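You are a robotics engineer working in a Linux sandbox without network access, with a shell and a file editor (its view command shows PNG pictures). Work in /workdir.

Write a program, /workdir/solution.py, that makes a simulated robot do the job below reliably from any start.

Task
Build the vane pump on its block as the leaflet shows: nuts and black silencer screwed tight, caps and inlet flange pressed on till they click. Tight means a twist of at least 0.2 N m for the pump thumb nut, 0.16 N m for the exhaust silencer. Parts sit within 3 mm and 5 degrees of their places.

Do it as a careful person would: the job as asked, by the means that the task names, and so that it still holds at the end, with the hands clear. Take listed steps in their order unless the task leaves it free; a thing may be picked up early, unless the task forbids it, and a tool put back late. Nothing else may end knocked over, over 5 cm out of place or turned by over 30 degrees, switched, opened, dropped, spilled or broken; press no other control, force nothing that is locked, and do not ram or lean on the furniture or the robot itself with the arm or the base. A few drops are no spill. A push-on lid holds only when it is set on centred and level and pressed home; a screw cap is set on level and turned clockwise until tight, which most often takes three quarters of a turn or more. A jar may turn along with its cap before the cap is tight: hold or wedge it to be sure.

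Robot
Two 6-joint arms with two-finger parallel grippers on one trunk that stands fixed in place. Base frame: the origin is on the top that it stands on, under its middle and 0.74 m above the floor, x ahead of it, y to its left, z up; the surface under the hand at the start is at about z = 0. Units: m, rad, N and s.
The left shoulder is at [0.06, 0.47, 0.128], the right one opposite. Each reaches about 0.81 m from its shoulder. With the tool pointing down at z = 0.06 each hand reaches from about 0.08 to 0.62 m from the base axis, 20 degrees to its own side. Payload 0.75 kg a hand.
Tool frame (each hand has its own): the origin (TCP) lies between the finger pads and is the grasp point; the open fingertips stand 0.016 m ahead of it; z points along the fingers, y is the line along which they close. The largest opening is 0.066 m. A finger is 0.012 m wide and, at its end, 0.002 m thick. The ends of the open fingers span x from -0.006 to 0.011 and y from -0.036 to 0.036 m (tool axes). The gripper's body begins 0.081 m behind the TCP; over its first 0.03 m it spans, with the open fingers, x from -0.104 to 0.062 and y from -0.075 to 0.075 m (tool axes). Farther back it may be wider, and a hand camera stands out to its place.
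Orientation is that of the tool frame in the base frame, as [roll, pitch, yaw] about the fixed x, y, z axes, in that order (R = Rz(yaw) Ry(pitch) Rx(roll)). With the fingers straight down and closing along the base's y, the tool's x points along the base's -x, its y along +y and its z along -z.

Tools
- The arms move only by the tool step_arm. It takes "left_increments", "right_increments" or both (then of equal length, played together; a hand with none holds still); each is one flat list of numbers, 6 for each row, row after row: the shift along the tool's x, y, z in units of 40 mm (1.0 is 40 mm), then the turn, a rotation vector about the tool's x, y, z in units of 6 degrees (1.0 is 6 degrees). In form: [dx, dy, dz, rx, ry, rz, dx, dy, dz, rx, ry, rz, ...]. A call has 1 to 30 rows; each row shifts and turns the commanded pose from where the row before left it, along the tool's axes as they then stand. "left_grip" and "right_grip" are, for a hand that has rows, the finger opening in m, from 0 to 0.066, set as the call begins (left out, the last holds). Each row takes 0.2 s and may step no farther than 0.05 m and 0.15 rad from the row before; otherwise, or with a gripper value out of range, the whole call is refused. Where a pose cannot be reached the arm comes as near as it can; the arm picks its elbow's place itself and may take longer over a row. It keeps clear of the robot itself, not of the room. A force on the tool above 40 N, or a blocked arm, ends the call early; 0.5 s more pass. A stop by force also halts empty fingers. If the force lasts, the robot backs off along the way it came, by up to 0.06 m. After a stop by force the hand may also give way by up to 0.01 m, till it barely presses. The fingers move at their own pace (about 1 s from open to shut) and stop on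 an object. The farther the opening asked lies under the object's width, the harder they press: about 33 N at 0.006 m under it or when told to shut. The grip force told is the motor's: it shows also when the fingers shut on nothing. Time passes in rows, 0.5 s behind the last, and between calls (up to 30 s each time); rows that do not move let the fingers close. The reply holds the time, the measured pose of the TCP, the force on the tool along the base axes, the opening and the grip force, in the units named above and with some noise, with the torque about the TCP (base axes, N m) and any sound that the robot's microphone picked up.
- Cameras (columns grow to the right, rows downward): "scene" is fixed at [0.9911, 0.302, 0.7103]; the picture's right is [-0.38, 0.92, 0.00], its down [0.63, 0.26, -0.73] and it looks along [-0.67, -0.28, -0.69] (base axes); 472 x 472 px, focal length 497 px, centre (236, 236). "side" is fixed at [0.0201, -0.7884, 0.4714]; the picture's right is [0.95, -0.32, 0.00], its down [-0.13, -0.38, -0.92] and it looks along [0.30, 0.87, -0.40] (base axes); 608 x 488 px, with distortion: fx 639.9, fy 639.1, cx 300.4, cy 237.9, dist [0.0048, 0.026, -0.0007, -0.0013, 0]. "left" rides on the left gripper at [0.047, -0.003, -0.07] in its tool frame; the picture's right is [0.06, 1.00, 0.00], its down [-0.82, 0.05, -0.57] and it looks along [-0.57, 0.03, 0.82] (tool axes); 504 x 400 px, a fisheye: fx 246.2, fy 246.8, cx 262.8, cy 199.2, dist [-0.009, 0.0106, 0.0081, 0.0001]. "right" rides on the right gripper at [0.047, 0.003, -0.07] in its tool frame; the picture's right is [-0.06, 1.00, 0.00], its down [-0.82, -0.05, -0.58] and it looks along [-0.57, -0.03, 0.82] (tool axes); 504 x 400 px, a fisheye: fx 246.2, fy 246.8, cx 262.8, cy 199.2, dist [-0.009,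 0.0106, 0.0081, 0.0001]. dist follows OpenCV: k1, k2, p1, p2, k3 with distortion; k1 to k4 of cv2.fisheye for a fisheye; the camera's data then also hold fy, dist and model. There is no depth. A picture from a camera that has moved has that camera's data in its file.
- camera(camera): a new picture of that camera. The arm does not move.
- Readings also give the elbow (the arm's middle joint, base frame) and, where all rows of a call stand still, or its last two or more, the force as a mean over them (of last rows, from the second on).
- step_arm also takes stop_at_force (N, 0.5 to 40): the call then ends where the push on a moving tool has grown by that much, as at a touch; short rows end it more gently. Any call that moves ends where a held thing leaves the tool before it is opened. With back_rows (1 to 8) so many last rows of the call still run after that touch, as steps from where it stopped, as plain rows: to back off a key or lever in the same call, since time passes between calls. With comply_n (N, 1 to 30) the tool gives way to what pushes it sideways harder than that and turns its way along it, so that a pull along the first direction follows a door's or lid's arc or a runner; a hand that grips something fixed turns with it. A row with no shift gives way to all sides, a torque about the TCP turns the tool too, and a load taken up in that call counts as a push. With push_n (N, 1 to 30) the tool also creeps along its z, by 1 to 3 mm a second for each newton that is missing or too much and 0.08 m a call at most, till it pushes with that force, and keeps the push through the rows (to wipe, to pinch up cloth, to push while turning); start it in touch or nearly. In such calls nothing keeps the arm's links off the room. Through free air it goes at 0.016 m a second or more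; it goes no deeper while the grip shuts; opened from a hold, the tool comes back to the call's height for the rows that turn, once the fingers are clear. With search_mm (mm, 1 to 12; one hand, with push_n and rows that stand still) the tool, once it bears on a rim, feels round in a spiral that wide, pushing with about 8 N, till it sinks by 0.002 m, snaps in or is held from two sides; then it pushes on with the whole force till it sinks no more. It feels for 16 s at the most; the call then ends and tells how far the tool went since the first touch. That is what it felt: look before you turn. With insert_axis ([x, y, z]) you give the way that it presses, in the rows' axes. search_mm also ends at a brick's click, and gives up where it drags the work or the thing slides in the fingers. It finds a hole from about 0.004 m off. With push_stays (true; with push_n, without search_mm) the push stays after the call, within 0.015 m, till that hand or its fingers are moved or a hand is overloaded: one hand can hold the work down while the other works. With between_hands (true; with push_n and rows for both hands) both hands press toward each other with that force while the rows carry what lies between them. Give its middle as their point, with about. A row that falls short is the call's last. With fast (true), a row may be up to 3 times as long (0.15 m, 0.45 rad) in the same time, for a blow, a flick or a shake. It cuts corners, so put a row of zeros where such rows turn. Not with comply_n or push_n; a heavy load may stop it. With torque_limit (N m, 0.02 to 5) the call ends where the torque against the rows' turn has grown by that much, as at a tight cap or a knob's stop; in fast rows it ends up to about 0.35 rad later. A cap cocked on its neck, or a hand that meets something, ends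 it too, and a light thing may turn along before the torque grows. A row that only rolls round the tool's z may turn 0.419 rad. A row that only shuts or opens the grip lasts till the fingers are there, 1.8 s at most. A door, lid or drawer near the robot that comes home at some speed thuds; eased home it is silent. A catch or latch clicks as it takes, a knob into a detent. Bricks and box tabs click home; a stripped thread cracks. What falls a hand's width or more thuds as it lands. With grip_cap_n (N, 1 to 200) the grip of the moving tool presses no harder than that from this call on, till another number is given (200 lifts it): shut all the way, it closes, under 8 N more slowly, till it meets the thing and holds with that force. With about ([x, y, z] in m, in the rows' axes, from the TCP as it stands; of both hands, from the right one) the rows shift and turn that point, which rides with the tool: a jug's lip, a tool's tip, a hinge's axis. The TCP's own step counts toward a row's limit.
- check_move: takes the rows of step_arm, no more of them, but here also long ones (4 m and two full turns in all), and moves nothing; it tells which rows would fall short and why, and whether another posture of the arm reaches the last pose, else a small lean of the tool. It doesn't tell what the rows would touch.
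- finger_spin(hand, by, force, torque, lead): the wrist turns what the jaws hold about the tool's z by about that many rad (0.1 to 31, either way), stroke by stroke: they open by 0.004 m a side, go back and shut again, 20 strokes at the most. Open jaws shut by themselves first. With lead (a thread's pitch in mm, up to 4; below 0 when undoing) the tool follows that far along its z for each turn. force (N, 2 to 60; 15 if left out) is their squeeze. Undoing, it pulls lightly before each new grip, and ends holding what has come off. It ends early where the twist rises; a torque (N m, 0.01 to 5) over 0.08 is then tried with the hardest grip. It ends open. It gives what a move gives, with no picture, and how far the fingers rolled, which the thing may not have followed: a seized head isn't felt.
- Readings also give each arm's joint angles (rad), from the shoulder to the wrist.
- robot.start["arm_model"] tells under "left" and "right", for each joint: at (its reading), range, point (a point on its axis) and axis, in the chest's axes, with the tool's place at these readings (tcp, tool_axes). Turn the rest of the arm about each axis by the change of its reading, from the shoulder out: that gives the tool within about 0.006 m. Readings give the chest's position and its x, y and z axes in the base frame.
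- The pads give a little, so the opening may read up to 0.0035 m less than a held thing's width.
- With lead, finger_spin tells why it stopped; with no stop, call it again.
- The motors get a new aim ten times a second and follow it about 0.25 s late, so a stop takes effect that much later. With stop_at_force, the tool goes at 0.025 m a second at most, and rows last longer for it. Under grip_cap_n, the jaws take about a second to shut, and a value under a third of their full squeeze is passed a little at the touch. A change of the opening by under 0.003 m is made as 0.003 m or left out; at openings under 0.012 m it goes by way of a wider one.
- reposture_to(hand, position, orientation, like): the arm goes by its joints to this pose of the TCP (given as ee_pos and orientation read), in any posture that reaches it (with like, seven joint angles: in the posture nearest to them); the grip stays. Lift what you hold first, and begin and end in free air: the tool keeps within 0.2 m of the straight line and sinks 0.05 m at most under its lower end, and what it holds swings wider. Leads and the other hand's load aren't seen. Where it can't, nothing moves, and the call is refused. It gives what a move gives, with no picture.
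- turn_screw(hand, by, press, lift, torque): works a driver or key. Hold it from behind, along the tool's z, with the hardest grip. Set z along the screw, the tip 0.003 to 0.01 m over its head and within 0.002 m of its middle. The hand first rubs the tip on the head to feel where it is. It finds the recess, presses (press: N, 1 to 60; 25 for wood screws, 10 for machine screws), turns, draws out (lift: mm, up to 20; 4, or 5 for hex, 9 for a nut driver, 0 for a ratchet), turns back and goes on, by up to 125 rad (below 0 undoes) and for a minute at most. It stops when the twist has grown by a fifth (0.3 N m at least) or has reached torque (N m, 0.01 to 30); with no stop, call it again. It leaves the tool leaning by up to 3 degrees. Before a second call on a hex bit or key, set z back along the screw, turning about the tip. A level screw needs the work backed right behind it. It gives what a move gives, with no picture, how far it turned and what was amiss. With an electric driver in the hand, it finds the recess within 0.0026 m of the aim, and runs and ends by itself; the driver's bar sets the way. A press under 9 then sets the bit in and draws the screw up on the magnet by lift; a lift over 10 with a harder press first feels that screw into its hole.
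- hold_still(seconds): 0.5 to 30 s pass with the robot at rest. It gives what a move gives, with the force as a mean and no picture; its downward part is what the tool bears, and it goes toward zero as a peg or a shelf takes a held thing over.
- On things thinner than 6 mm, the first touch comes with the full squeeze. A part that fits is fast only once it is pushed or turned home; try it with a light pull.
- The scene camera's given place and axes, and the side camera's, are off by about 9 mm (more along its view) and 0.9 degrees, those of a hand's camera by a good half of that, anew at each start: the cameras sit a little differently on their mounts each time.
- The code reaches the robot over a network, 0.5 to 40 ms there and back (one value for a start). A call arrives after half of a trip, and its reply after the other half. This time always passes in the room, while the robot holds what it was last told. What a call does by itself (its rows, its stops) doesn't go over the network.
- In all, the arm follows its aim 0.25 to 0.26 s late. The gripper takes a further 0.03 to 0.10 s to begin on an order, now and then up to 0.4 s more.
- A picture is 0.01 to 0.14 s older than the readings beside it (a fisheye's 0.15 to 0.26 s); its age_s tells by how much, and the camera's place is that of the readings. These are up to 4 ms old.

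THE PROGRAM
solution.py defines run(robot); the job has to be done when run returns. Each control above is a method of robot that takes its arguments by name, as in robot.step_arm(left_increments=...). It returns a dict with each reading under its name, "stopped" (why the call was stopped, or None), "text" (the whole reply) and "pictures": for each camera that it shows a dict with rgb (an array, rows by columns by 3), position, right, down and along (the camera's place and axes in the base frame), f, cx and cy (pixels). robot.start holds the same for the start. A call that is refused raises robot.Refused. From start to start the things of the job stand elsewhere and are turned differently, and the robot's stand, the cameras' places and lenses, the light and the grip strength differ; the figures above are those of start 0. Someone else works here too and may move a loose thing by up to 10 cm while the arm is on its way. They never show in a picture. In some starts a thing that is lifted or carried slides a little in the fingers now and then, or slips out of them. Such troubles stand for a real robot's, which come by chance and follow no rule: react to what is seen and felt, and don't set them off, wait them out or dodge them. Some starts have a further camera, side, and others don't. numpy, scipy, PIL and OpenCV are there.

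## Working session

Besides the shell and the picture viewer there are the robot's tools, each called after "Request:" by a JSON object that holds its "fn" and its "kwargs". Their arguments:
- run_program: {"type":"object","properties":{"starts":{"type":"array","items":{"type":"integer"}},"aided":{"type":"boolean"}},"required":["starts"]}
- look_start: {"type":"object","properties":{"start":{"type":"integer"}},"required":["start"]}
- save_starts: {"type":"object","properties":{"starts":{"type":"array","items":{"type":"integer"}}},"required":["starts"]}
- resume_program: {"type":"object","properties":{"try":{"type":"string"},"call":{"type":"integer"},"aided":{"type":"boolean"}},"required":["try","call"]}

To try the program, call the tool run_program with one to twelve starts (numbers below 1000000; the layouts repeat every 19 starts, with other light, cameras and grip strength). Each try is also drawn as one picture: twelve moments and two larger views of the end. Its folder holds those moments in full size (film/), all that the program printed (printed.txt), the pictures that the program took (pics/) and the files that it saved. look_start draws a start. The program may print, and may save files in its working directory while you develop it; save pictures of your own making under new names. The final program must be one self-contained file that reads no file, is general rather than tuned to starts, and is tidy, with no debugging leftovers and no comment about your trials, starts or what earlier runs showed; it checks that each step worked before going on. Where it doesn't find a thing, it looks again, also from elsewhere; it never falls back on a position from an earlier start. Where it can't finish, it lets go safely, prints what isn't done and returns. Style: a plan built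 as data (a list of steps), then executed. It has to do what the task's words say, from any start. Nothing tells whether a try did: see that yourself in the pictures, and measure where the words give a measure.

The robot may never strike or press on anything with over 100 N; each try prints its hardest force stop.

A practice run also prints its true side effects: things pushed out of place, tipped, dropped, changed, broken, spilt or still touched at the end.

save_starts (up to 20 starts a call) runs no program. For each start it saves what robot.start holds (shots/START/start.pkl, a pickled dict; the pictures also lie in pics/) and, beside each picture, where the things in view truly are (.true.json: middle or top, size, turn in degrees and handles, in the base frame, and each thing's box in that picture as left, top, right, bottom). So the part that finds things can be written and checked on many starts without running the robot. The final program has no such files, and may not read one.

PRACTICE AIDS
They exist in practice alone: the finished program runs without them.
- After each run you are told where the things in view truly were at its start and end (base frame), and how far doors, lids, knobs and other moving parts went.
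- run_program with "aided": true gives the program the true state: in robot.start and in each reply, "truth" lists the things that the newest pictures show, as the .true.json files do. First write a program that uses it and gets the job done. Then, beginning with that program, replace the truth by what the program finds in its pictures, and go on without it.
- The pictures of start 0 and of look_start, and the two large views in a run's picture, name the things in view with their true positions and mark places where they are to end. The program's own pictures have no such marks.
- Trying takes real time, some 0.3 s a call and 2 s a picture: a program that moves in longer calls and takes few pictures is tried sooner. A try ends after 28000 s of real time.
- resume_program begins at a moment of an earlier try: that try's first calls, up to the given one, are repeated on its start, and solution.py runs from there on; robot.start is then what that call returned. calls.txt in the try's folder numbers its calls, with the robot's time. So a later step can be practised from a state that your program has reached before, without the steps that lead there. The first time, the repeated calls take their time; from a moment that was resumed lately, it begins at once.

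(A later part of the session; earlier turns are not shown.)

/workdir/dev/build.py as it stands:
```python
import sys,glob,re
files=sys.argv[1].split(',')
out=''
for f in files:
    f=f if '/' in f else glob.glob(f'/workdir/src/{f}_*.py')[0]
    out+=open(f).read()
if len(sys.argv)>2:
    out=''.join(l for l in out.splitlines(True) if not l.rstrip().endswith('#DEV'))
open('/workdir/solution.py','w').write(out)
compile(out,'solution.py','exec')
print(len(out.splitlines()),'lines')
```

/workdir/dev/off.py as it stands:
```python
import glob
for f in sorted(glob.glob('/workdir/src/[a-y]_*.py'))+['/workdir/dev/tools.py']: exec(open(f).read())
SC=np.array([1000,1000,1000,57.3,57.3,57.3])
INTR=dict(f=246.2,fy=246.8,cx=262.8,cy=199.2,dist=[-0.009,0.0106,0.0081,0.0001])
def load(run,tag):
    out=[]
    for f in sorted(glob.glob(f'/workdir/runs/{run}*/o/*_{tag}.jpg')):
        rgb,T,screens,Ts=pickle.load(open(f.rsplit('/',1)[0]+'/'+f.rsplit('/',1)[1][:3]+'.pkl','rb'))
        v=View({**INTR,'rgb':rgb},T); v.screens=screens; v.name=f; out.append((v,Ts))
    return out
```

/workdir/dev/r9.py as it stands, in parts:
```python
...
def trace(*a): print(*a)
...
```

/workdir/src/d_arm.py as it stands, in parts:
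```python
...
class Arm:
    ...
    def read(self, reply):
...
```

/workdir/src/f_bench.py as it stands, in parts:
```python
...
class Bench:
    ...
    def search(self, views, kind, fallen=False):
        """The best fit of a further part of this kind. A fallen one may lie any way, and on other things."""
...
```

```bash
cd /workdir; cat dev/crop.py; python3 - <<'EOF'
import cv2,numpy as np,glob,pickle
rows=[]
for run,ns in (('046_start310',(30,31,33,41,42,44)),('045_start308',(107,108,110,114,120,122))):
    a=[];b=[]
    for n in ns:
        o=cv2.imread(glob.glob(f'/workdir/runs/{run}/o/{n:03d}_*.jpg')[0])
        rgb=pickle.load(open(f'/workdir/runs/{run}/o/{n:03d}.pkl','rb'))[0]
        x0,x1,y0,y1=235,295,110,215
        g=lambda im:(255*(im/255.)**0.7).astype(np.uint8)
        a.append(cv2.resize(g(o[2*y0:2*y1,2*x0:2*x1]),None,fx=2,fy=2,interpolation=cv2.INTER_CUBIC))
    rows+=[np.hstack(a)]
cv2.imwrite('/workdir/v/a.png',np.vstack(rows))
EOF
```

```text
import pickle,glob,sys
exec(open('/workdir/dev/off.py').read())
# crop.py radius scale cols run:n ...
r,s,cols=int(sys.argv[1]),float(sys.argv[2]),int(sys.argv[3]); ims=[]
for a in sys.argv[4:]:
    run,ns=a.split(':')
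    for n in map(int,ns.split(',')):
        f=glob.glob(f'/workdir/runs/{run}/o/{n:03d}.pkl')[0]; rgb,T,scr,Ts=pickle.load(open(f,'rb'))
        v=View({**INTR,'rgb':rgb},T); c=(v.project(apply(Ts[0],(0,0,0.015)))*2).astype(int).clip(0,[1008,800])
        j=glob.glob(f[:-4]+'_*.jpg')[0]; im=cv2.copyMakeBorder(cv2.imread(j),2*r,2*r,2*r,2*r,0)[c[1]:c[1]+4*r,c[0]:c[0]+4*r]
        im=cv2.resize(im,None,fx=s/2,fy=s/2,interpolation=cv2.INTER_CUBIC); cv2.putText(im,run[-2:]+' '+j.split('/')[-1][:-4],(3,14),0,0.5,(0,255,255)); ims.append(im)
while len(ims)%cols: ims.append(0*ims[0])
cv2.imwrite('/workdir/v/a.png',np.vstack([np.hstack(ims[i:i+cols]) for i in range(0,len(ims),cols)]))
```

View /workdir/v/a.png

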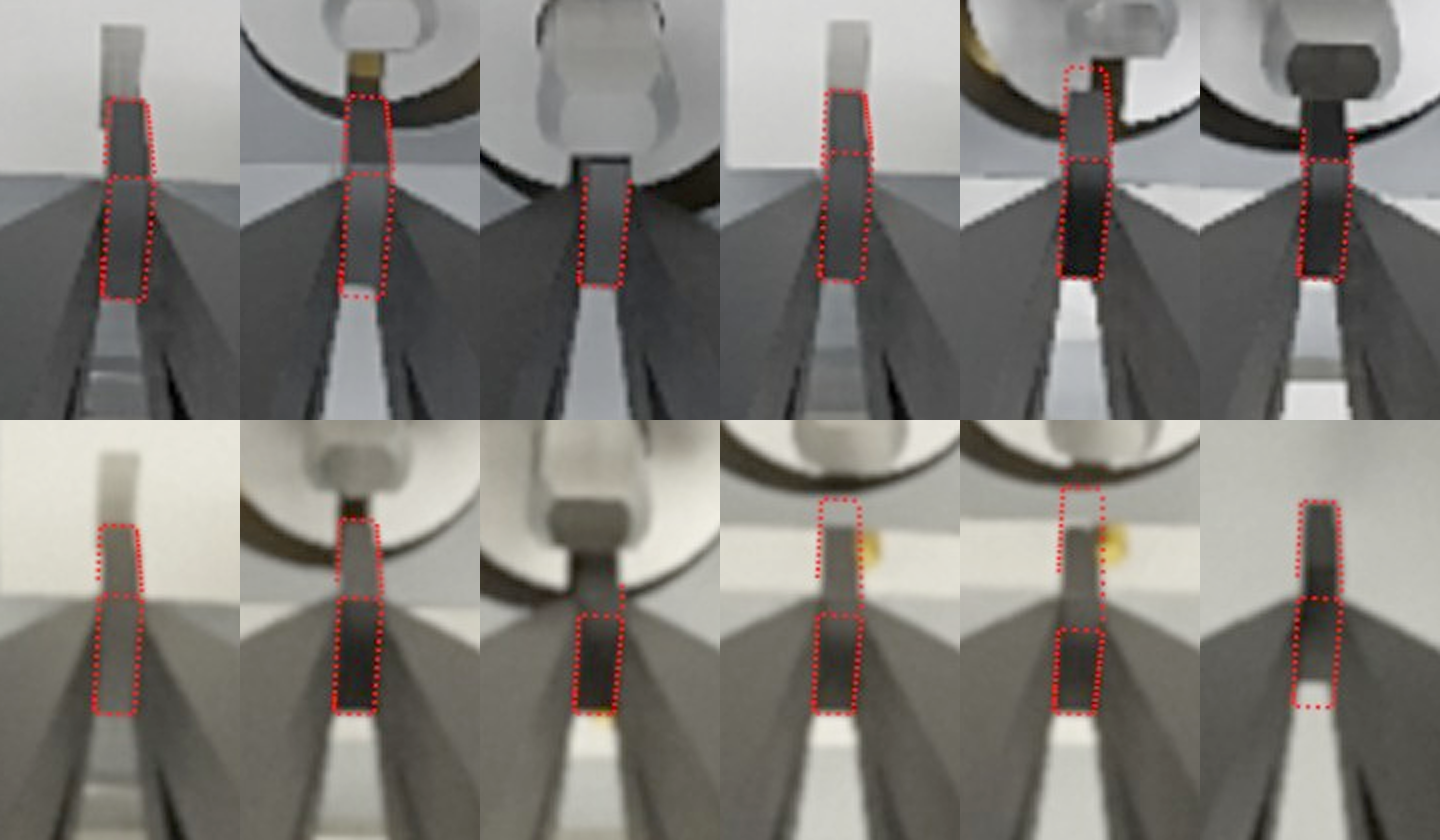

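```bash
cd /workdir; python3 - <<'EOF'
import glob,re
for f in sorted(glob.glob('runs/04[256]_*/trace.txt')):
    t=open(f).read(); out=[]
    for sec in re.split(r'=====',t)[1:]:
        if 'vane' not in sec.split('\n')[0]: continue
        w='tall ro' if 'brown' in sec.split('\n')[0] else 'short r'
        yaw=lambda l:(lambda m: '?' if not m else '%d'%((float(m.group(1))+180)%180-90))(re.search(w+r"', (-?[\d.]+)",l))
        s=[]
        for l in sec.split('\n'):
            p=l.split()
            if ' aside ' in l: s.append(f'({yaw(l)}){p[2]}')
            elif ' drawn ' in l: s.append('>'+p[3])
            elif re.match(r'\[\d+\] rotor',l): s.append(f"={yaw(l)}~{re.search(r'\[([^]]*)\] \[\(',l).group(1).split()[-1]}")
        out.append(''.join(s))
    print(f[5:17],' | '.join(out))
EOF
```

```text
042_start247 (0)0.63>-0.14=0~0.11 | (0)0.08=0~-0.4 | (0)-0.95>1.21>-0.21>1.03>0.6=0~0.05 | (1)-0.17=1~0.89
042_start248 (0)-0.12=0~-0.34 | (-1)1.02>-0.85=0~0.21 | (0)0.5>0.85>-0.48=-1~-0.89 | (0)-0.1=0~-0.29
042_start250 (-5)-2.07>-0.51>0.56=-1~-1.7 | (-2)1.32>-0.32=0~-0.1 | (-2)-1.37>-0.79>1.17=1~0.48 | (0)0.91>-0.4=2~2.18
042_start251 (0)0.44>0.63>0.64>0.11=0~0.55 | (1)0.06=1~1.41 | (0)-0.03=0~0.18 | (1)-0.99>-0.76>-0.85>-0.84>-0.88=2~1.56
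042_start252 (1)-0.36>-0.39>-0.51>-0.22=1~0.5 | (0)0.49>0.79>-0.1=0~0.03 | (0)-0.99>-0.95>0.16=0~0.35 | (0)-0.75>0.32=0~0.29
042_start253 (-5)-2.11>0.14>-0.4>1.2>-0.71=-1~-2.14 | (-2)0.99>-0.66=0~-0.35 | (1)1.05>-0.96=-1~-1.39 | (-1)-0.15=-1~-1.09
045_start308 (0)-0.22=0~-0.1 | (0)1.08>0.8>-0.51=0~0.37 | (0)0.81>-0.49=-1~-0.92 | (-1)0.62>-0.78=0~0.41
045_start310 (0)-0.58>-0.39>0.31=0~0.51 | (1)-1.03>-0.46>-0.08>0.08=1~1.06
045_start312 (1)0.14=1~0.52 | (1)-0.31=1~0.77 | (0)-0.89>1.24>1.34>1.06>1.08=1~0.83 | (1)0.14=1~0.95
046_start310 (0)0.58>-0.52=-1~-0.83 | (-2)0.84>0.83>1.03>0.82>0.78=-5~-3.8
```

```bash
cd /workdir; ls; wc -l src/*.py; cat dev/mk.sh; ls runs | tail -30; cp -r src /tmp/src_046
```

```text
dev
pics
runs
shots
solution.py
src
start0
v
   108 src/a_geom.py
   329 src/b_vision.py
   168 src/c_parts.py
   294 src/d_arm.py
    66 src/e_find.py
   166 src/f_bench.py
   213 src/g_route.py
   233 src/h_work.py
   369 src/i_fit.py
   158 src/j_fasten.py
    51 src/k_plan.py
  2155 total
#!/bin/bash
cd /workdir; python3 dev/build.py a,b,c,d,e,f,g,h,i,j,k,dev/dbg.py$1
040_start239
040_start240
040_start241
040_start242
040_start243
040_start244
040_start245
040_start246
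041_start237
042_start247
042_start248
042_start250
042_start251
042_start252
042_start253
043_start250
044_start304
044_start305
044_start306
044_start307
044_start308
044_start309
044_start310
044_start311
044_start312
044_start313
045_start308
045_start310
045_start312
046_start310
```

```bash
cd /workdir; cat src/a_*.py src/b_*.py src/c_*.py
```

```text
"""Builds the vane pump on its block, with two arms and their hand cameras.

The program looks over the table, calibrates the arms on the block, finds the parts by their edges
and colours, and carries out the steps of PLAN (at the end of this file). After each step it looks
whether the part sits in its place; if not, it finds the part again and repeats the step.
"""
import copy
from collections import namedtuple
from contextlib import suppress
from functools import lru_cache
from itertools import islice, product, takewhile
from operator import itemgetter

import cv2
import numpy as np
from scipy import fft
from scipy.ndimage import gaussian_filter, maximum_filter
from scipy.spatial import ConvexHull
from scipy.spatial.transform import Rotation

MM = 0.001
DEG = np.pi / 180
FULL_GAP = 0.066


# ---------------------------------------------------------------- poses (4 x 4 matrices)

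def pose(position=(0, 0, 0), turn=(0, 0, 0)):
    """The pose with this position and rotation vector."""
    T = np.eye(4)
    T[:3, :3] = cv2.Rodrigues(np.array(turn, float))[0]
    T[:3, 3] = position
    return T


def shift(x=0.0, y=0.0, z=0.0):
    return pose((x, y, z))


def turn_x(angle):
    return pose(turn=(angle, 0, 0))


def turn_y(angle):
    return pose(turn=(0, angle, 0))


def turn_z(angle):
    return pose(turn=(0, 0, angle))


def about_z(angle):
    c, s = np.cos(angle), np.sin(angle)
    return np.array([[c, -s, 0], [s, c, 0], [0, 0, 1]])


def about_y(angle):
    c, s = np.cos(angle), np.sin(angle)
    return np.array([[c, 0, s], [0, 1, 0], [-s, 0, c]])


def inv(T):
    out = np.eye(4)
    out[:3, :3] = T[:3, :3].T
    out[:3, 3] = -T[:3, :3].T @ T[:3, 3]
    return out


def apply(T, points):
    return np.asarray(points, float) @ T[:3, :3].T + T[:3, 3]


def adjoint(T):
    """The matrix that takes twists in the frame T to the frame that T is given in."""
    x, y, z = T[:3, 3]
    out = np.zeros((6, 6))
    out[:3, :3] = out[3:, 3:] = T[:3, :3]
    out[:3, 3:] = np.array([[0, -z, y], [z, 0, -x], [-y, x, 0]]) @ T[:3, :3]
    return out


def twist(T):
    """Position and rotation vector of a pose, as six numbers."""
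    return np.r_[T[:3, 3], Rotation.from_matrix(T[:3, :3]).as_rotvec()]


def yaw_of(T):
    return np.arctan2(T[1, 0] - T[0, 1], T[0, 0] + T[1, 1])


def wrap(angle, period=2 * np.pi):
    return (angle + period / 2) % period - period / 2


def norm(v):
    return np.linalg.norm(v, axis=-1)


def unit(v):
    return v / (norm(v)[..., None] + 1e-12)


def turn_between(a, b):
    """The smallest rotation vector that takes direction a to direction b."""
    axis = np.cross(a, b)
    return unit(axis) * np.arctan2(norm(axis), np.dot(a, b))


# ---------------------------------------------------------------- shapes

def rounded(hx, hy, radii=0.0, at=(0, 0), step=1.5):
    """Points and outward normals round a rectangle with rounded corners (all in mm)."""
    radii = np.broadcast_to(radii, 4)
    signs = np.array([(1, 1), (-1, 1), (-1, -1), (1, -1)])
    centres = signs * ([hx, hy] - radii[:, None])
    rows = []
    for k in range(4):
        count = int(round(radii[k] * np.pi / 2 / min(step, 0.4 * radii[k] + 1e-9)))
        for a in (k + (np.arange(count) + 0.5) / max(count, 1)) * np.pi / 2:
            n = np.array([np.cos(a), np.sin(a)])
            rows.append(np.r_[centres[k] + radii[k] * n, n])
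        n = np.array([np.cos((k + 1) * np.pi / 2), np.sin((k + 1) * np.pi / 2)])
        a, b = centres[k] + radii[k] * n, centres[(k + 1) % 4] + radii[(k + 1) % 4] * n
        count = int(round(norm(b - a) / step))
        rows += [np.r_[a + (b - a) * (i + 0.5) / count, n] for i in range(count)]
    return (np.array(rows) + [*at, 0, 0]) * [MM, MM, 1, 1]


def circle(radius, at=(0, 0), step=1.5):
    return rounded(radius, radius, radius, at, step)


def flatted(radius, half_x, at=(0, 0)):
    """A circle with two flats at x = +-half_x (mm)."""
    rows = circle(radius, step=0.8)
    flat = np.abs(rows[:, 0]) > half_x * MM
    side = np.sign(rows[flat, 0])
    rows[flat, 0], rows[flat, 2], rows[flat, 3] = side * half_x * MM, side, 0
    return rows + [at[0] * MM, at[1] * MM, 0, 0]


class Prism:
    """A convex outline drawn up from z0 to z1 (mm). `edges` names those that show in a
    picture: t(op rim), b(ottom rim), s(ides' silhouette); h makes it a hole's mouth."""
    DIRECTIONS = np.array([(np.cos(a), np.sin(a)) for a in np.arange(24) * np.pi / 12])

    def __init__(self, outline, z0, z1, edges="tbs", weight=1.0):
        self.outline, self.z0, self.z1 = outline, z0 * MM, z1 * MM
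        self.edges, self.weight = edges, weight
        self.support = (outline[:, :2] @ self.DIRECTIONS.T).max(0)
        self.solid = "h" not in edges and z1 > z0
        self.levels = np.linspace(self.z0, self.z1, max(int((z1 - z0) / 1.5), 1) + 2)[1:-1]

    def lines(self, eye):
        """Runs of edge points, each with its tangents, that face an eye at this place."""
        xy, n = self.outline[:, :2], self.outline[:, 2:]
        facing = ((eye[:2] - xy) * n).sum(1)
        tangents = np.c_[-n[:, 1], n[:, 0], np.zeros(len(n))]
        runs = []
        for name, z, open_to_eye in (("t", self.z1, eye[2] > self.z1), ("b", self.z0, eye[2] < self.z0)):
            if name in self.edges:
                seen = np.full(len(xy), open_to_eye) | ((facing > 0) & self.solid)
                runs.append((np.c_[xy, np.full(len(xy), z)], tangents, seen))
        if "s" in self.edges:
            before = np.roll(facing, 1)
            for i in (np.argmax((before > 0) & (facing <= 0)), np.argmax((before < 0) & (facing > 0))):
                corner = self.corner(i, facing)
                count = len(self.levels)
                runs.append((np.c_[np.tile(corner, (count, 1)), self.levels], np.tile([0., 0, 1], (count, 1)),
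                             np.full(count, facing.max() > 0)))
        return runs

    def corner(self, i, facing):
        """Where the outline turns away from the eye, between its points i - 1 and i."""
        a, b = self.outline[i - 1], self.outline[i]
        if a[2:] @ b[2:] < 0.7:
            return np.linalg.solve([a[2:], b[2:]], [a[:2] @ a[2:], b[:2] @ b[2:]])
        share = np.clip(facing[i - 1] / (facing[i - 1] - facing[i] + 1e-12), 0, 1)
        return a[:2] + (b[:2] - a[:2]) * share

    def placed(self, T):
        """This prism, standing upright on another, at T."""
        R = about_z(yaw_of(T))[:2, :2]
        outline = np.c_[self.outline[:, :2] @ R.T + T[:2, 3], self.outline[:, 2:] @ R.T]
        return Prism(outline, (self.z0 + T[2, 3]) / MM, (self.z1 + T[2, 3]) / MM, self.edges.replace("b", ""))

    def planes(self):
        normals = np.r_[np.c_[self.DIRECTIONS, np.zeros(24)], [[0, 0, 1], [0, 0, -1]]]
        return normals, np.r_[self.support, self.z1, -self.z0]

    def skin(self):
        """Points on the rims, and on the sides of a slim prism."""
        count = int((self.z1 - self.z0) / 0.006) + 2 if np.ptp(self.outline[:, 1]) < 0.05 else 2
        rim = self.outline[::2, :2]
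        return np.concatenate([np.c_[rim, np.full(len(rim), z)] for z in np.linspace(self.z0, self.z1, count)])


class Lump:
    """The convex body round some corners (mm), with no edges to look for."""
    solid = True

    def __init__(self, corners):
        self.hull = ConvexHull(np.asarray(corners) * MM)
        self.equations = np.unique(self.hull.equations.round(6), axis=0)

    def lines(self, eye):
        return []

    def planes(self):
        return self.equations[:, :3], -self.equations[:, 3]

    def skin(self):
        pairs = {tuple(sorted(face[[k - 1, k]])) for face in self.hull.simplices for k in range(3)}
        ends = [self.hull.points[list(pair)] for pair in pairs]
        return np.concatenate([np.linspace(a, b, int(norm(b - a) / 0.02) + 2) for a, b in ends])


class Wire:
    """A straight edge from a to b (mm)."""
    solid, weight = False, 1.0

    def __init__(self, a, b, count=16):
        self.points = (np.array(a) + np.outer((np.arange(count) + 0.5) / count, np.subtract(b, a))) * MM
        self.tangents = np.tile(unit(np.subtract(b, a)), (count, 1))

    def lines(self, eye):
        return [(self.points, self.tangents, np.full(len(self.points), True))]


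class Solid:
    """A shape's convex bodies and points on them, for telling how near two things come."""
    FAR = 0.02

    def __init__(self, shape):
        normals, offsets = zip(*(prism.planes() for prism in shape if prism.solid))
        self.normals, self.offsets = np.concatenate(normals), np.concatenate(offsets)
        self.first = np.cumsum([0] + [len(body) for body in offsets[:-1]])
        self.points = np.unique(np.concatenate([prism.skin() for prism in shape if prism.solid]), axis=0)
        self.low, self.high = self.points.min(0), self.points.max(0)
        self.middle = (self.low + self.high) / 2
        self.radius = norm(self.points - self.middle).max()

    def distance(self, points):
        near = points[((points > self.low - self.FAR) & (points < self.high + self.FAR)).all(1)]
        if not len(near):
            return self.FAR
        return min(np.maximum.reduceat(near @ self.normals.T - self.offsets, self.first, 1).min(), self.FAR)

    def apart(self, other, T):
        """The gap to another solid that stands at T in this one's frame, up to FAR."""
        middle = apply(T, other.middle)
        if norm(middle - np.clip(middle, self.low, self.high)) > other.radius + self.FAR:
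            return self.FAR
        return min(self.distance(apply(T, other.points)), other.distance(apply(inv(T), self.points)))


def lowest(solid, T):
    return apply(T, solid.points)[:, 2].min()


def hidden(planes, eye, points, margin):
    """Which points a convex body (normals, offsets), grown by the margin, hides from the eye."""
    normals, offsets = planes
    room = offsets + margin - normals @ eye
    pace = (points - eye) @ normals.T
    at = room / np.where(np.abs(pace) < 1e-12, 1e-12, pace)
    enter = np.where(pace < 0, at, 0).max(1)
    leave = np.where(pace >= 0, at, 1).min(1)
    return enter < np.minimum(leave, 1)


def moved(planes, T):
    normals = planes[0] @ T[:3, :3].T
    return normals, planes[1] + normals @ T[:3, 3]


def bodies(shape, T):
    """The convex bodies of a shape (a list of prisms) that stands at T."""
    return [moved(prism.planes(), T) for prism in shape if prism.solid]


def visible_edges(shape, eye, run_length=4):
    """Edge points of a shape with tangents, the number of the short piece each belongs to,
    weights, and whether the shape itself leaves them in view."""
    columns, pieces = [], 0
    for index, prism in enumerate(shape):
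        for points, tangents, seen in prism.lines(eye):
            piece = np.arange(len(points)) * max(len(points) // run_length, 1) // len(points)
            columns.append((points, tangents, pieces + piece, np.full(len(points), prism.weight), seen,
                            np.full(len(points), index)))
            pieces += piece[-1] + 1
    points, tangents, piece, weight, seen, owner = (np.concatenate(c) for c in zip(*columns))
    for index, prism in enumerate(shape):
        if prism.solid:
            others = np.flatnonzero(seen & (owner != index))
            seen[others] = ~hidden(prism.planes(), eye, points[others], -0.25 * MM)
    return points, tangents, piece, weight, seen


# ---------------------------------------------------------------- pictures

class View:
    """A fisheye picture, the camera's pose, and the convex bodies that stand in its way."""

    def __init__(self, picture, T):
        self.rgb, self.T = picture["rgb"], T
        self.focal = np.array([picture["f"], picture["fy"]], float)
        self.centre = np.array([picture["cx"], picture["cy"]], float)
        self.dist = np.array(picture["dist"], float)
        self.image = cv2.GaussianBlur(self.rgb.astype(np.float32), (0, 0), 0.6)
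        self.screens, self.chart = [], None

    def bend(self, angle):
        a2, k = angle * angle, self.dist
        return 1 + a2 * (k[0] + a2 * (k[1] + a2 * (k[2] + a2 * k[3])))

    def project(self, points):
        local = (points - self.T[:3, 3]) @ self.T[:3, :3]
        radius = np.hypot(local[..., 0], local[..., 1]) + 1e-12
        angle = np.arctan2(radius, local[..., 2])
        return local[..., :2] * (angle * self.bend(angle) / radius)[..., None] * self.focal + self.centre

    def rays(self, pixels):
        flat = (np.asarray(pixels, float) - self.centre) / self.focal
        radius = norm(flat) + 1e-12
        angle = radius
        for _ in range(6):
            angle = radius / self.bend(angle)
        local = np.concatenate([flat * (np.sin(angle) / radius)[..., None], np.cos(angle)[..., None]], -1)
        return local @ self.T[:3, :3].T

    def on_level(self, pixels, z):
        """Where the rays through these pixels meet the level z."""
        rays = self.rays(pixels)
        return self.T[:3, 3] + rays * ((z - self.T[2, 3]) / np.minimum(rays[..., 2], -1e-6))[..., None]

    def inside(self, pixels, border=5):
        rows, columns = self.rgb.shape[:2]
        return ((pixels > border).all(-1) & (pixels < [columns - border, rows - border]).all(-1)
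                & (norm(pixels - self.centre) < 1.03 * self.focal[0]))

    def sees(self, points, margin=1.5 * MM):
        seen = self.inside(self.project(points))
        for screen in self.screens:
            seen[seen] = ~hidden(screen, self.T[:3, 3], points[seen], margin)
        return seen

    def sample(self, pixels, image=None):
        pixels = pixels.astype(np.float32)
        return cv2.remap(self.image if image is None else image, pixels[..., 0], pixels[..., 1],
                         cv2.INTER_CUBIC, borderMode=cv2.BORDER_REPLICATE)


class Edges:
    """How strong an edge the picture has across each visible piece of a shape's edges,
    at offsets of up to `reach` pixels from where the pose T puts them."""
    STEP = 0.5
    FAINT = 0.02

    def __init__(self, view, shape, T, reach):
        points, tangents, piece, weight, seen = visible_edges(shape, apply(inv(T), view.T[:3, 3]))
        self.share = 0.0
        self.offsets = np.arange(-reach, reach + 0.01, self.STEP)
        facing = seen.sum()
        seen[seen] = view.sees(apply(T, points[seen]))
        seen &= np.bincount(piece, seen)[piece] >= np.minimum(np.bincount(piece)[piece], 3)
        self.index = np.flatnonzero(seen)
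        self.count = 0
        if not seen.any():
            return
        self.share = seen.sum() / facing
        points, tangents = points[seen], tangents[seen]
        _, first, size = np.unique(piece[seen], return_index=True, return_counts=True)
        self.count, self.first, self.size = len(first), first, size
        self.pixels = view.project(apply(T, points))
        along = view.project(apply(T, points + 0.5 * MM * tangents)) - self.pixels
        self.normals = unit(np.c_[along[:, 1], -along[:, 0]])
        length = np.add.reduceat(norm(along) * 3, first)
        self.weight = weight[seen][first] * np.minimum(length / 6, 1)
        steps = np.r_[self.offsets[0] - self.STEP, self.offsets, self.offsets[-1] + self.STEP]
        profile = self.mean(view.sample(self.pixels[:, None] + self.normals[:, None] * steps[:, None]))
        self.slope = (profile[:, 2:] - profile[:, :-2]) / (2 * self.STEP) / (profile.mean((1, 2), keepdims=True) + 30)
        grey = self.slope.mean(-1)
        self.strength = np.sqrt(grey ** 2 + 2 * ((self.slope - grey[..., None]) ** 2).mean(-1))
        nudges = np.eye(6) * 1e-5
        rates = [((view.project(apply(T, points + d[:3] + np.cross(d[3:], points))) - self.pixels)
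                  * self.normals).sum(1) / 1e-5 for d in nudges]
        self.rates = self.mean(np.array(rates).T)

    def mean(self, values):
        return np.add.reduceat(values, self.first) / self.size.reshape(-1, *[1] * (values.ndim - 1))

    def peaks(self, keep=3):
        """Offsets and credit (0 to 1) of the strongest edges across each piece."""
        s = self.strength
        left, mid, right = s[:, :-2], s[:, 1:-1], s[:, 2:]
        height = np.where((mid >= left) & (mid > right), mid, 0)
        place = self.offsets[1:-1] + self.STEP * 0.5 * (right - left) / np.maximum(2 * mid - left - right, 1e-9)
        best = np.argsort(-height, 1)[:, :keep]
        height, place = np.take_along_axis(height, best, 1), np.take_along_axis(place, best, 1)
        credit = height ** 2 / (height ** 2 + self.FAINT ** 2) * np.sqrt(height / (height[:, :1] + 1e-9))
        return np.where(height > 0, place, 0), credit


class Fit:
    """A fitted pose, the share of the visible edges that the picture bears out (score),
    their weight in all (support), the share of edges in view, and the pose's covariance."""

    def __init__(self, T, score=0.0, support=0.0, share=0.0, covariance=None):
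        self.T, self.score, self.support, self.share, self.covariance = T, score, support, share, covariance


def fit_shape(views, shape, guess, spread, reaches=(6, 3, 2), start=None):
    """Move a shape from the guessed pose onto the edges in the views. `spread` tells how far
    off the guess may be: six standard deviations along and about the shape's axes, or a covariance."""
    spread = np.asarray(spread, float)
    prior = np.diag(spread ** -2.0) if spread.ndim == 1 else np.linalg.inv(spread)
    T = guess if start is None else start
    for reach in reaches:
        found = [e for e in (Edges(view, shape, T, reach + 1) for view in views) if e.count]
        if not found:
            return Fit(T)
        rates = np.concatenate([e.rates for e in found])
        weight = np.concatenate([e.weight for e in found])
        place, credit = (np.concatenate(c) for c in zip(*(e.peaks() for e in found)))
        away, move = twist(inv(guess) @ T), np.zeros(6)
        for width in np.geomspace(0.6 * reach, max(0.2 * reach, 0.5), 8):
            match = credit * np.exp(-0.5 * ((place - (rates @ move)[:, None]) / width) ** 2)
            belief = weight[:, None] * match * credit / (match.sum(1, keepdims=True) + 0.1) / (0.4 + width) ** 2
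            information = (rates.T * belief.sum(1)) @ rates + prior
            move = np.linalg.solve(information, rates.T @ (belief * place).sum(1) - prior @ away)
        T = T @ pose(move[:3], move[3:])
    agree = (credit * np.exp(-0.5 * ((place - (rates @ move)[:, None]) / 0.6) ** 2)).max(1)
    return Fit(T, (weight * agree).sum() / weight.sum(), (weight * agree).sum(),
               max(e.share for e in found), np.linalg.inv(information))




# ---------------------------------------------------------------- the pump (sizes in mm)

PAD_X, PAD_TOP, STUD_TOP, SHAFT_TOP = 29.2, 34.0, 113.3, 119.3
STUD_Y, SHAFT_Y, BORE_Y = 42.0, 6.0, 9.5
PORT_X, PORT_Y, PORT_FOOT = -43.0, 51.1, 32.6
RACK_X, RACK_FOOT, RACK_TOP = -120.9, 4.0, 10.6

BLOCK_SHAPE = [
    Prism(rounded(70.5, 100.7, step=2.5), 0, 5.9, "t"),
    Prism(rounded(65, 73.75, 4, step=2.5), 5.9, 26.2, "t"),
    Prism(rounded(63.6, 72.8, 4, step=2.5), 5.9, 6.9, "b"),
    Prism(rounded(28.75, 54.9, [20.6, 20.6, 7.2, 7.2], (PAD_X, 0), step=2), 26.2, PAD_TOP, "t"),
    Prism(rounded(14.15, 70, 0, (RACK_X, 0), step=2.5), 0, RACK_TOP, "t"),
    Prism(flatted(6, 4, (PAD_X, SHAFT_Y)), PAD_TOP, 116.5, "bs"),
    Prism(flatted(4.0, 2.7, (PAD_X, SHAFT_Y)), 116.5, SHAFT_TOP, "t"),
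    *[prism for y in (STUD_Y, -STUD_Y) for prism in (
        Prism(circle(2.9, (PAD_X, y)), PAD_TOP, 103.5, "s"),
        Prism(circle(2.15, (PAD_X, y)), 103.5, STUD_TOP, "ts"))],
    *[prism for y, radius, top in ((PORT_Y, 6.0, 42.8), (0, 3.5, 42.8), (-PORT_Y, 3.7, 38.6)) for prism in (
        Prism(circle(12, (PORT_X, y)), 26.2, PORT_FOOT, "t"),
        Prism(circle(radius, (PORT_X, y)), PORT_FOOT, top))]]


def plate_shape(height, bore, bore_y):
    holes = [circle(3.85, (0, STUD_Y)), circle(3.85, (0, -STUD_Y)), circle(bore, (0, bore_y))]
    outline = rounded(28, 54, [20.4, 20.4, 6.4, 6.4])
    return [Prism(outline, 0, height), *[Prism(hole, 0, height, "th") for hole in holes]]


def rotor_shape(height):
    slots = [rounded(8, 2.38, 0, (x, 0), step=1) for x in (15.65, -15.65)]
    holes = [flatted(6.45, 4.35), *[slot[np.abs(slot[:, 0]) < 18.1 * MM] for slot in slots]]
    return [Prism(circle(18.5), 0, height), *[Prism(hole, 0, height, "th") for hole in holes]]


class Grip:
    """Where the pads close on a part: on this width, this high up, with the hand at one of these yaws,
    and this far `aside` of the point `at`. An `endwise` grip closes on the part's two ends, and
    a `hooked` one has a finger in the part's bore."""

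    def __init__(self, width, height, sides=(0,), aside=0, at=(0, 0), endwise=False, hooked=False):
        self.width, self.aside, self.middle = width * MM, aside * MM, np.r_[at, height] * MM
        self.sides, self.endwise, self.hooked = sides, endwise, hooked
        self.openings = [min(max(self.width + spare, 0.013), FULL_GAP) for spare in (0.013, 0.008, 0.005)]


class Kind:
    """A kind of thing; its frame lies in the middle of its foot. Of a part: `period` is the turn after
    which it looks the same (0 if round), `tint` the least and most of its redness, blueness and lightness
    against the table, `rests` the ways it can lie (turns about x and y in degrees, the likeliest first)
    and `leans` the ways it may lean on other things. It is built in with the first of its `grips`;
    its `spares` only serve to get it out of a tight spot."""

    def __init__(self, name, shape, period=0, tint=None, rests=(), grips=(), spares=(), leans=()):
        self.name, self.shape, self.solid = name, shape, Solid(shape)
        self.period, self.tint, self.grips, self.height = period, tint, grips, self.solid.high[2]
        self.spares = [*spares, Grip(self.height / MM, self.height / MM / 2, endwise=True)]
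        self.top = [Prism(prism.outline, prism.z1 / MM, prism.z1 / MM, "t") for prism in shape
                    if isinstance(prism, Prism) and prism.z1 > self.height - 0.003]
        self.rests, self.leans = ([self.rest(turn_x(x * DEG) @ turn_y(y * DEG)) for x, y in turns]
                                  for turns in (rests, leans))

    def rest(self, R):
        centred = R @ shift(z=-self.height / 2)
        return shift(z=-lowest(self.solid, centred)) @ centred


def plate(name, height, held_at, bore, bore_y, tint):
    spares = [Grip(56, height, ACROSS, at=(0, y)) for y in (0, 22, -22)]
    if bore > 15:
        spares += [Grip(28.5 - bore, height - 3, ACROSS, at=(side * (28 + bore) / 2, bore_y), hooked=True)
                   for side in (1, -1)]
    leans = [(0, 25), (0, -25), (15, 0), (-15, 0), (0, 55), (0, -55), (0, 90)]
    return Kind(name, plate_shape(height, bore, bore_y), 2 * np.pi, tint, FLAT, [Grip(56, held_at, ACROSS)], spares, leans)


def vane(name, height, held_at, tint):
    grips = [Grip(4, held_at, aside=1.5), Grip(13, 0.58 * height, (90,))]
    spares = [Grip(13, 3, (90,)), Grip(13, height - 3, (90,)), Grip(4, 3), Grip(4, height / 2)]
    return Kind(name, [Prism(rounded(6.5, 2, step=1), 0, height)], np.pi, tint, FALLEN, grips, spares)


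GREY = ((-0.07, -0.1, -1.0), (0.07, 0.08, 0.6))
BLACK = ((-0.1, -0.1, -2.0), (0.1, 0.1, -0.2))
BRASS = ((0.0, -1.3, -1.2), (0.26, -0.1, 0.5))
BLUE = ((-0.5, 0.08, -0.8), (-0.04, 0.6, 0.3))
ORANGE = ((0.17, -1.1, -0.9), (0.6, -0.15, 0.3))
BROWN = ((0.1, -1.1, -1.5), (0.7, -0.08, 0.2))
RED = ((0.2, -0.14, -1.2), (1.2, 0.14, 0.2))
FLAT, ROLLING, ANYHOW = [(0, 0)], [(0, 0), (0, 90)], [(0, 0), (0, 90), (0, 180)]
FALLEN = [(90, 0), (0, 90), (0, 0)]
ALL_ROUND, ACROSS = range(0, 180, 15), (90, 270)

TALL_ROTOR = Kind("tall rotor", rotor_shape(30), np.pi, GREY, ROLLING, [Grip(37, 14, ALL_ROUND)])
SHORT_ROTOR = Kind("short rotor", rotor_shape(20), np.pi, GREY, ROLLING, [Grip(37, 10, ALL_ROUND)])
TALL_STATOR = plate("tall stator", 30, 16, 22.3, BORE_Y, GREY)
SHORT_STATOR = plate("short stator", 20, 11, 22.3, BORE_Y, GREY)
DIVIDING_PLATE = plate("dividing plate", 10, 7.5, 7, SHAFT_Y, BRASS)
END_PLATE = plate("end plate", 12, 8, 7, SHAFT_Y, BLUE)
BROWN_VANE, BLACK_VANE = vane("brown vane", 29, 26.5, BROWN), vane("black vane", 19, 17.5, BLACK)
NUT = Kind("pump thumb nut", [Prism(circle(12.5), 8.2, 18), Prism(circle(7), 0, 8.2, "bs"),
                              Prism(circle(4), 0, 18, "tbh")], 0, BRASS, ANYHOW + [(0, 56.1)], [Grip(25.5, 11)])
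SILENCER = Kind("exhaust silencer", [Prism(circle(15.9), 9, 36), Prism(circle(10.6), 0, 9, "bs"),
                                     Prism(circle(12.9), 36, 40, "t"), Prism(circle(5.2), 0, 9, "bh")],
                0, BLACK, [(0, 90), (0, 0), (0, 180)], [Grip(32, 28)])
SHAFT_CAP = Kind("shaft cap", [Prism(circle(10.4), 0, 17), Prism(circle(6.5), 0, 9, "bh")],
                 0, ORANGE, ANYHOW, [Grip(22, 10)])
BALLAST_CAP = Kind("ballast cap", [Prism(circle(9.4), 0, 18), Prism(circle(4), 0, 9, "bh")],
                   0, RED, ANYHOW, [Grip(20, 11)])
FLANGE = Kind("inlet flange", [Prism(circle(14.6), 27, 30, "t"), Prism(circle(14.6), 27, 27, "b"),
                               Prism(circle(10.2), 0, 27, "bs"), Prism(circle(7.4), 0, 30, "tbh")],
              0, GREY, [(0, 0), (0, 80.5), (0, 180), (0, 90)], [Grip(30, 28), Grip(21, 11)])
SCATTERED = [TALL_STATOR, SHORT_STATOR, DIVIDING_PLATE, END_PLATE, TALL_ROTOR, SHORT_ROTOR, SILENCER, FLANGE,
             NUT, NUT, SHAFT_CAP, BALLAST_CAP]
RACKED = [(BROWN_VANE, 54), (BROWN_VANE, 18), (BLACK_VANE, -18), (BLACK_VANE, -54)]


# ---------------------------------------------------------------- what else is in the way (mm)

def box(x, y, z):
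    return np.array([(a, b, c) for a in x for b in y for c in z], float)


BLOCK = Kind("block", BLOCK_SHAPE)
LEAFLET = Kind("leaflet", [
    Wire((0, -213, 0), (0, 213, 0), 60), Wire((133, -213, 241), (133, 213, 241), 60),
    *[Wire((0, y, 0), (147, y, 266), 48) for y in (213, -213)],
    Lump(np.r_[box((1, 200), (-212, 212), (0,)), box((148, 155), (-212, 212), (266,))])])
BACK_WALL = Kind("back wall", [Lump(box((428, 460), (-750, 750), (0, 140)))])
GREASE_BOX = Kind("grease box", [Lump(box((312, 390), (-605, -442), (0, 60)))])
TRUNK = Kind("trunk", [Prism(circle(51, step=4), 0, 65), Prism(circle(38, step=4), 65, 135),
                       Lump(np.r_[box((-25, 25), (-25, 25), (135,)), box((-150, 0), (-25, 25), (400,))])])
ARM_FOOT = Kind("arm's foot", [Prism(circle(104, step=6), 0, 25), Prism(circle(80, step=6), 25, 200)])


# ---------------------------------------------------------------- the hand (tool frame, mm)

DOWN = turn_y(np.pi)
MOUNTS = {"left": pose((0.047, -0.003, -0.0692), (-0.4900, -0.4622, 1.4605)),
          "right": pose((0.0475, 0.003, -0.0705), (-0.4688, -0.4988, 1.5755))}
FINGER_EDGES = [((7.2, 0, 16), (-0.6, 0, 16), 8), ((-2.2, 0.2, 14), (-23.3, 6.1, -44), 48),
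                ((8.6, 2.8, 14), (13.8, 14.3, -12), 24), ((13.8, 14.3, -12), (17.35, 22.3, -30), 24)]
FINGER_CORNERS = [
    np.r_[box((-1.6, 8.2), (0, 2), (16,)), box((-11.6, 13.8), (2.8, 14.3), (-12,)),
          box((-20.5, 19), (5.3, 25), (-37,)), box((-26.5, 19), (7, 27), (-52,)), box((-24, 19), (7.5, 27), (-60,))],
    np.r_[box((19,), (6, 25), (-38,)), box((26.5,), (6, 25.5), (-46.5,)), box((28,), (7, 26.5), (-53,)),
          box((-18, 24), (7.5, 27), (-59,)), box((-18, 20), (8, 27), (-80,))]]
BODY = [Lump(corners) for corners in (
    box((-35, 30), (-80, 80), (-120, -74)), box((-111, -30), (-33, 33), (-140, -76)),
    box((20, 66), (-16, 16), (-90, -57)), box((-40, 40), (-40, 40), (-230, -115)))]


def finger_edges(gap):
    apart = np.array([0, gap / MM / 2, 0])
    return [Wire((a + apart) * (1, side, 1), (b + apart) * (1, side, 1), count)
            for a, b, count in FINGER_EDGES for side in (1, -1)]


@lru_cache(None)
def fingers(gap_mm):
    return [Lump((corners + (0, gap_mm / 2, 0)) * (1, side, 1)) for corners in FINGER_CORNERS for side in (1, -1)]


@lru_cache(None)
def hand(gap_mm):
    return Solid(fingers(gap_mm) + BODY)
```

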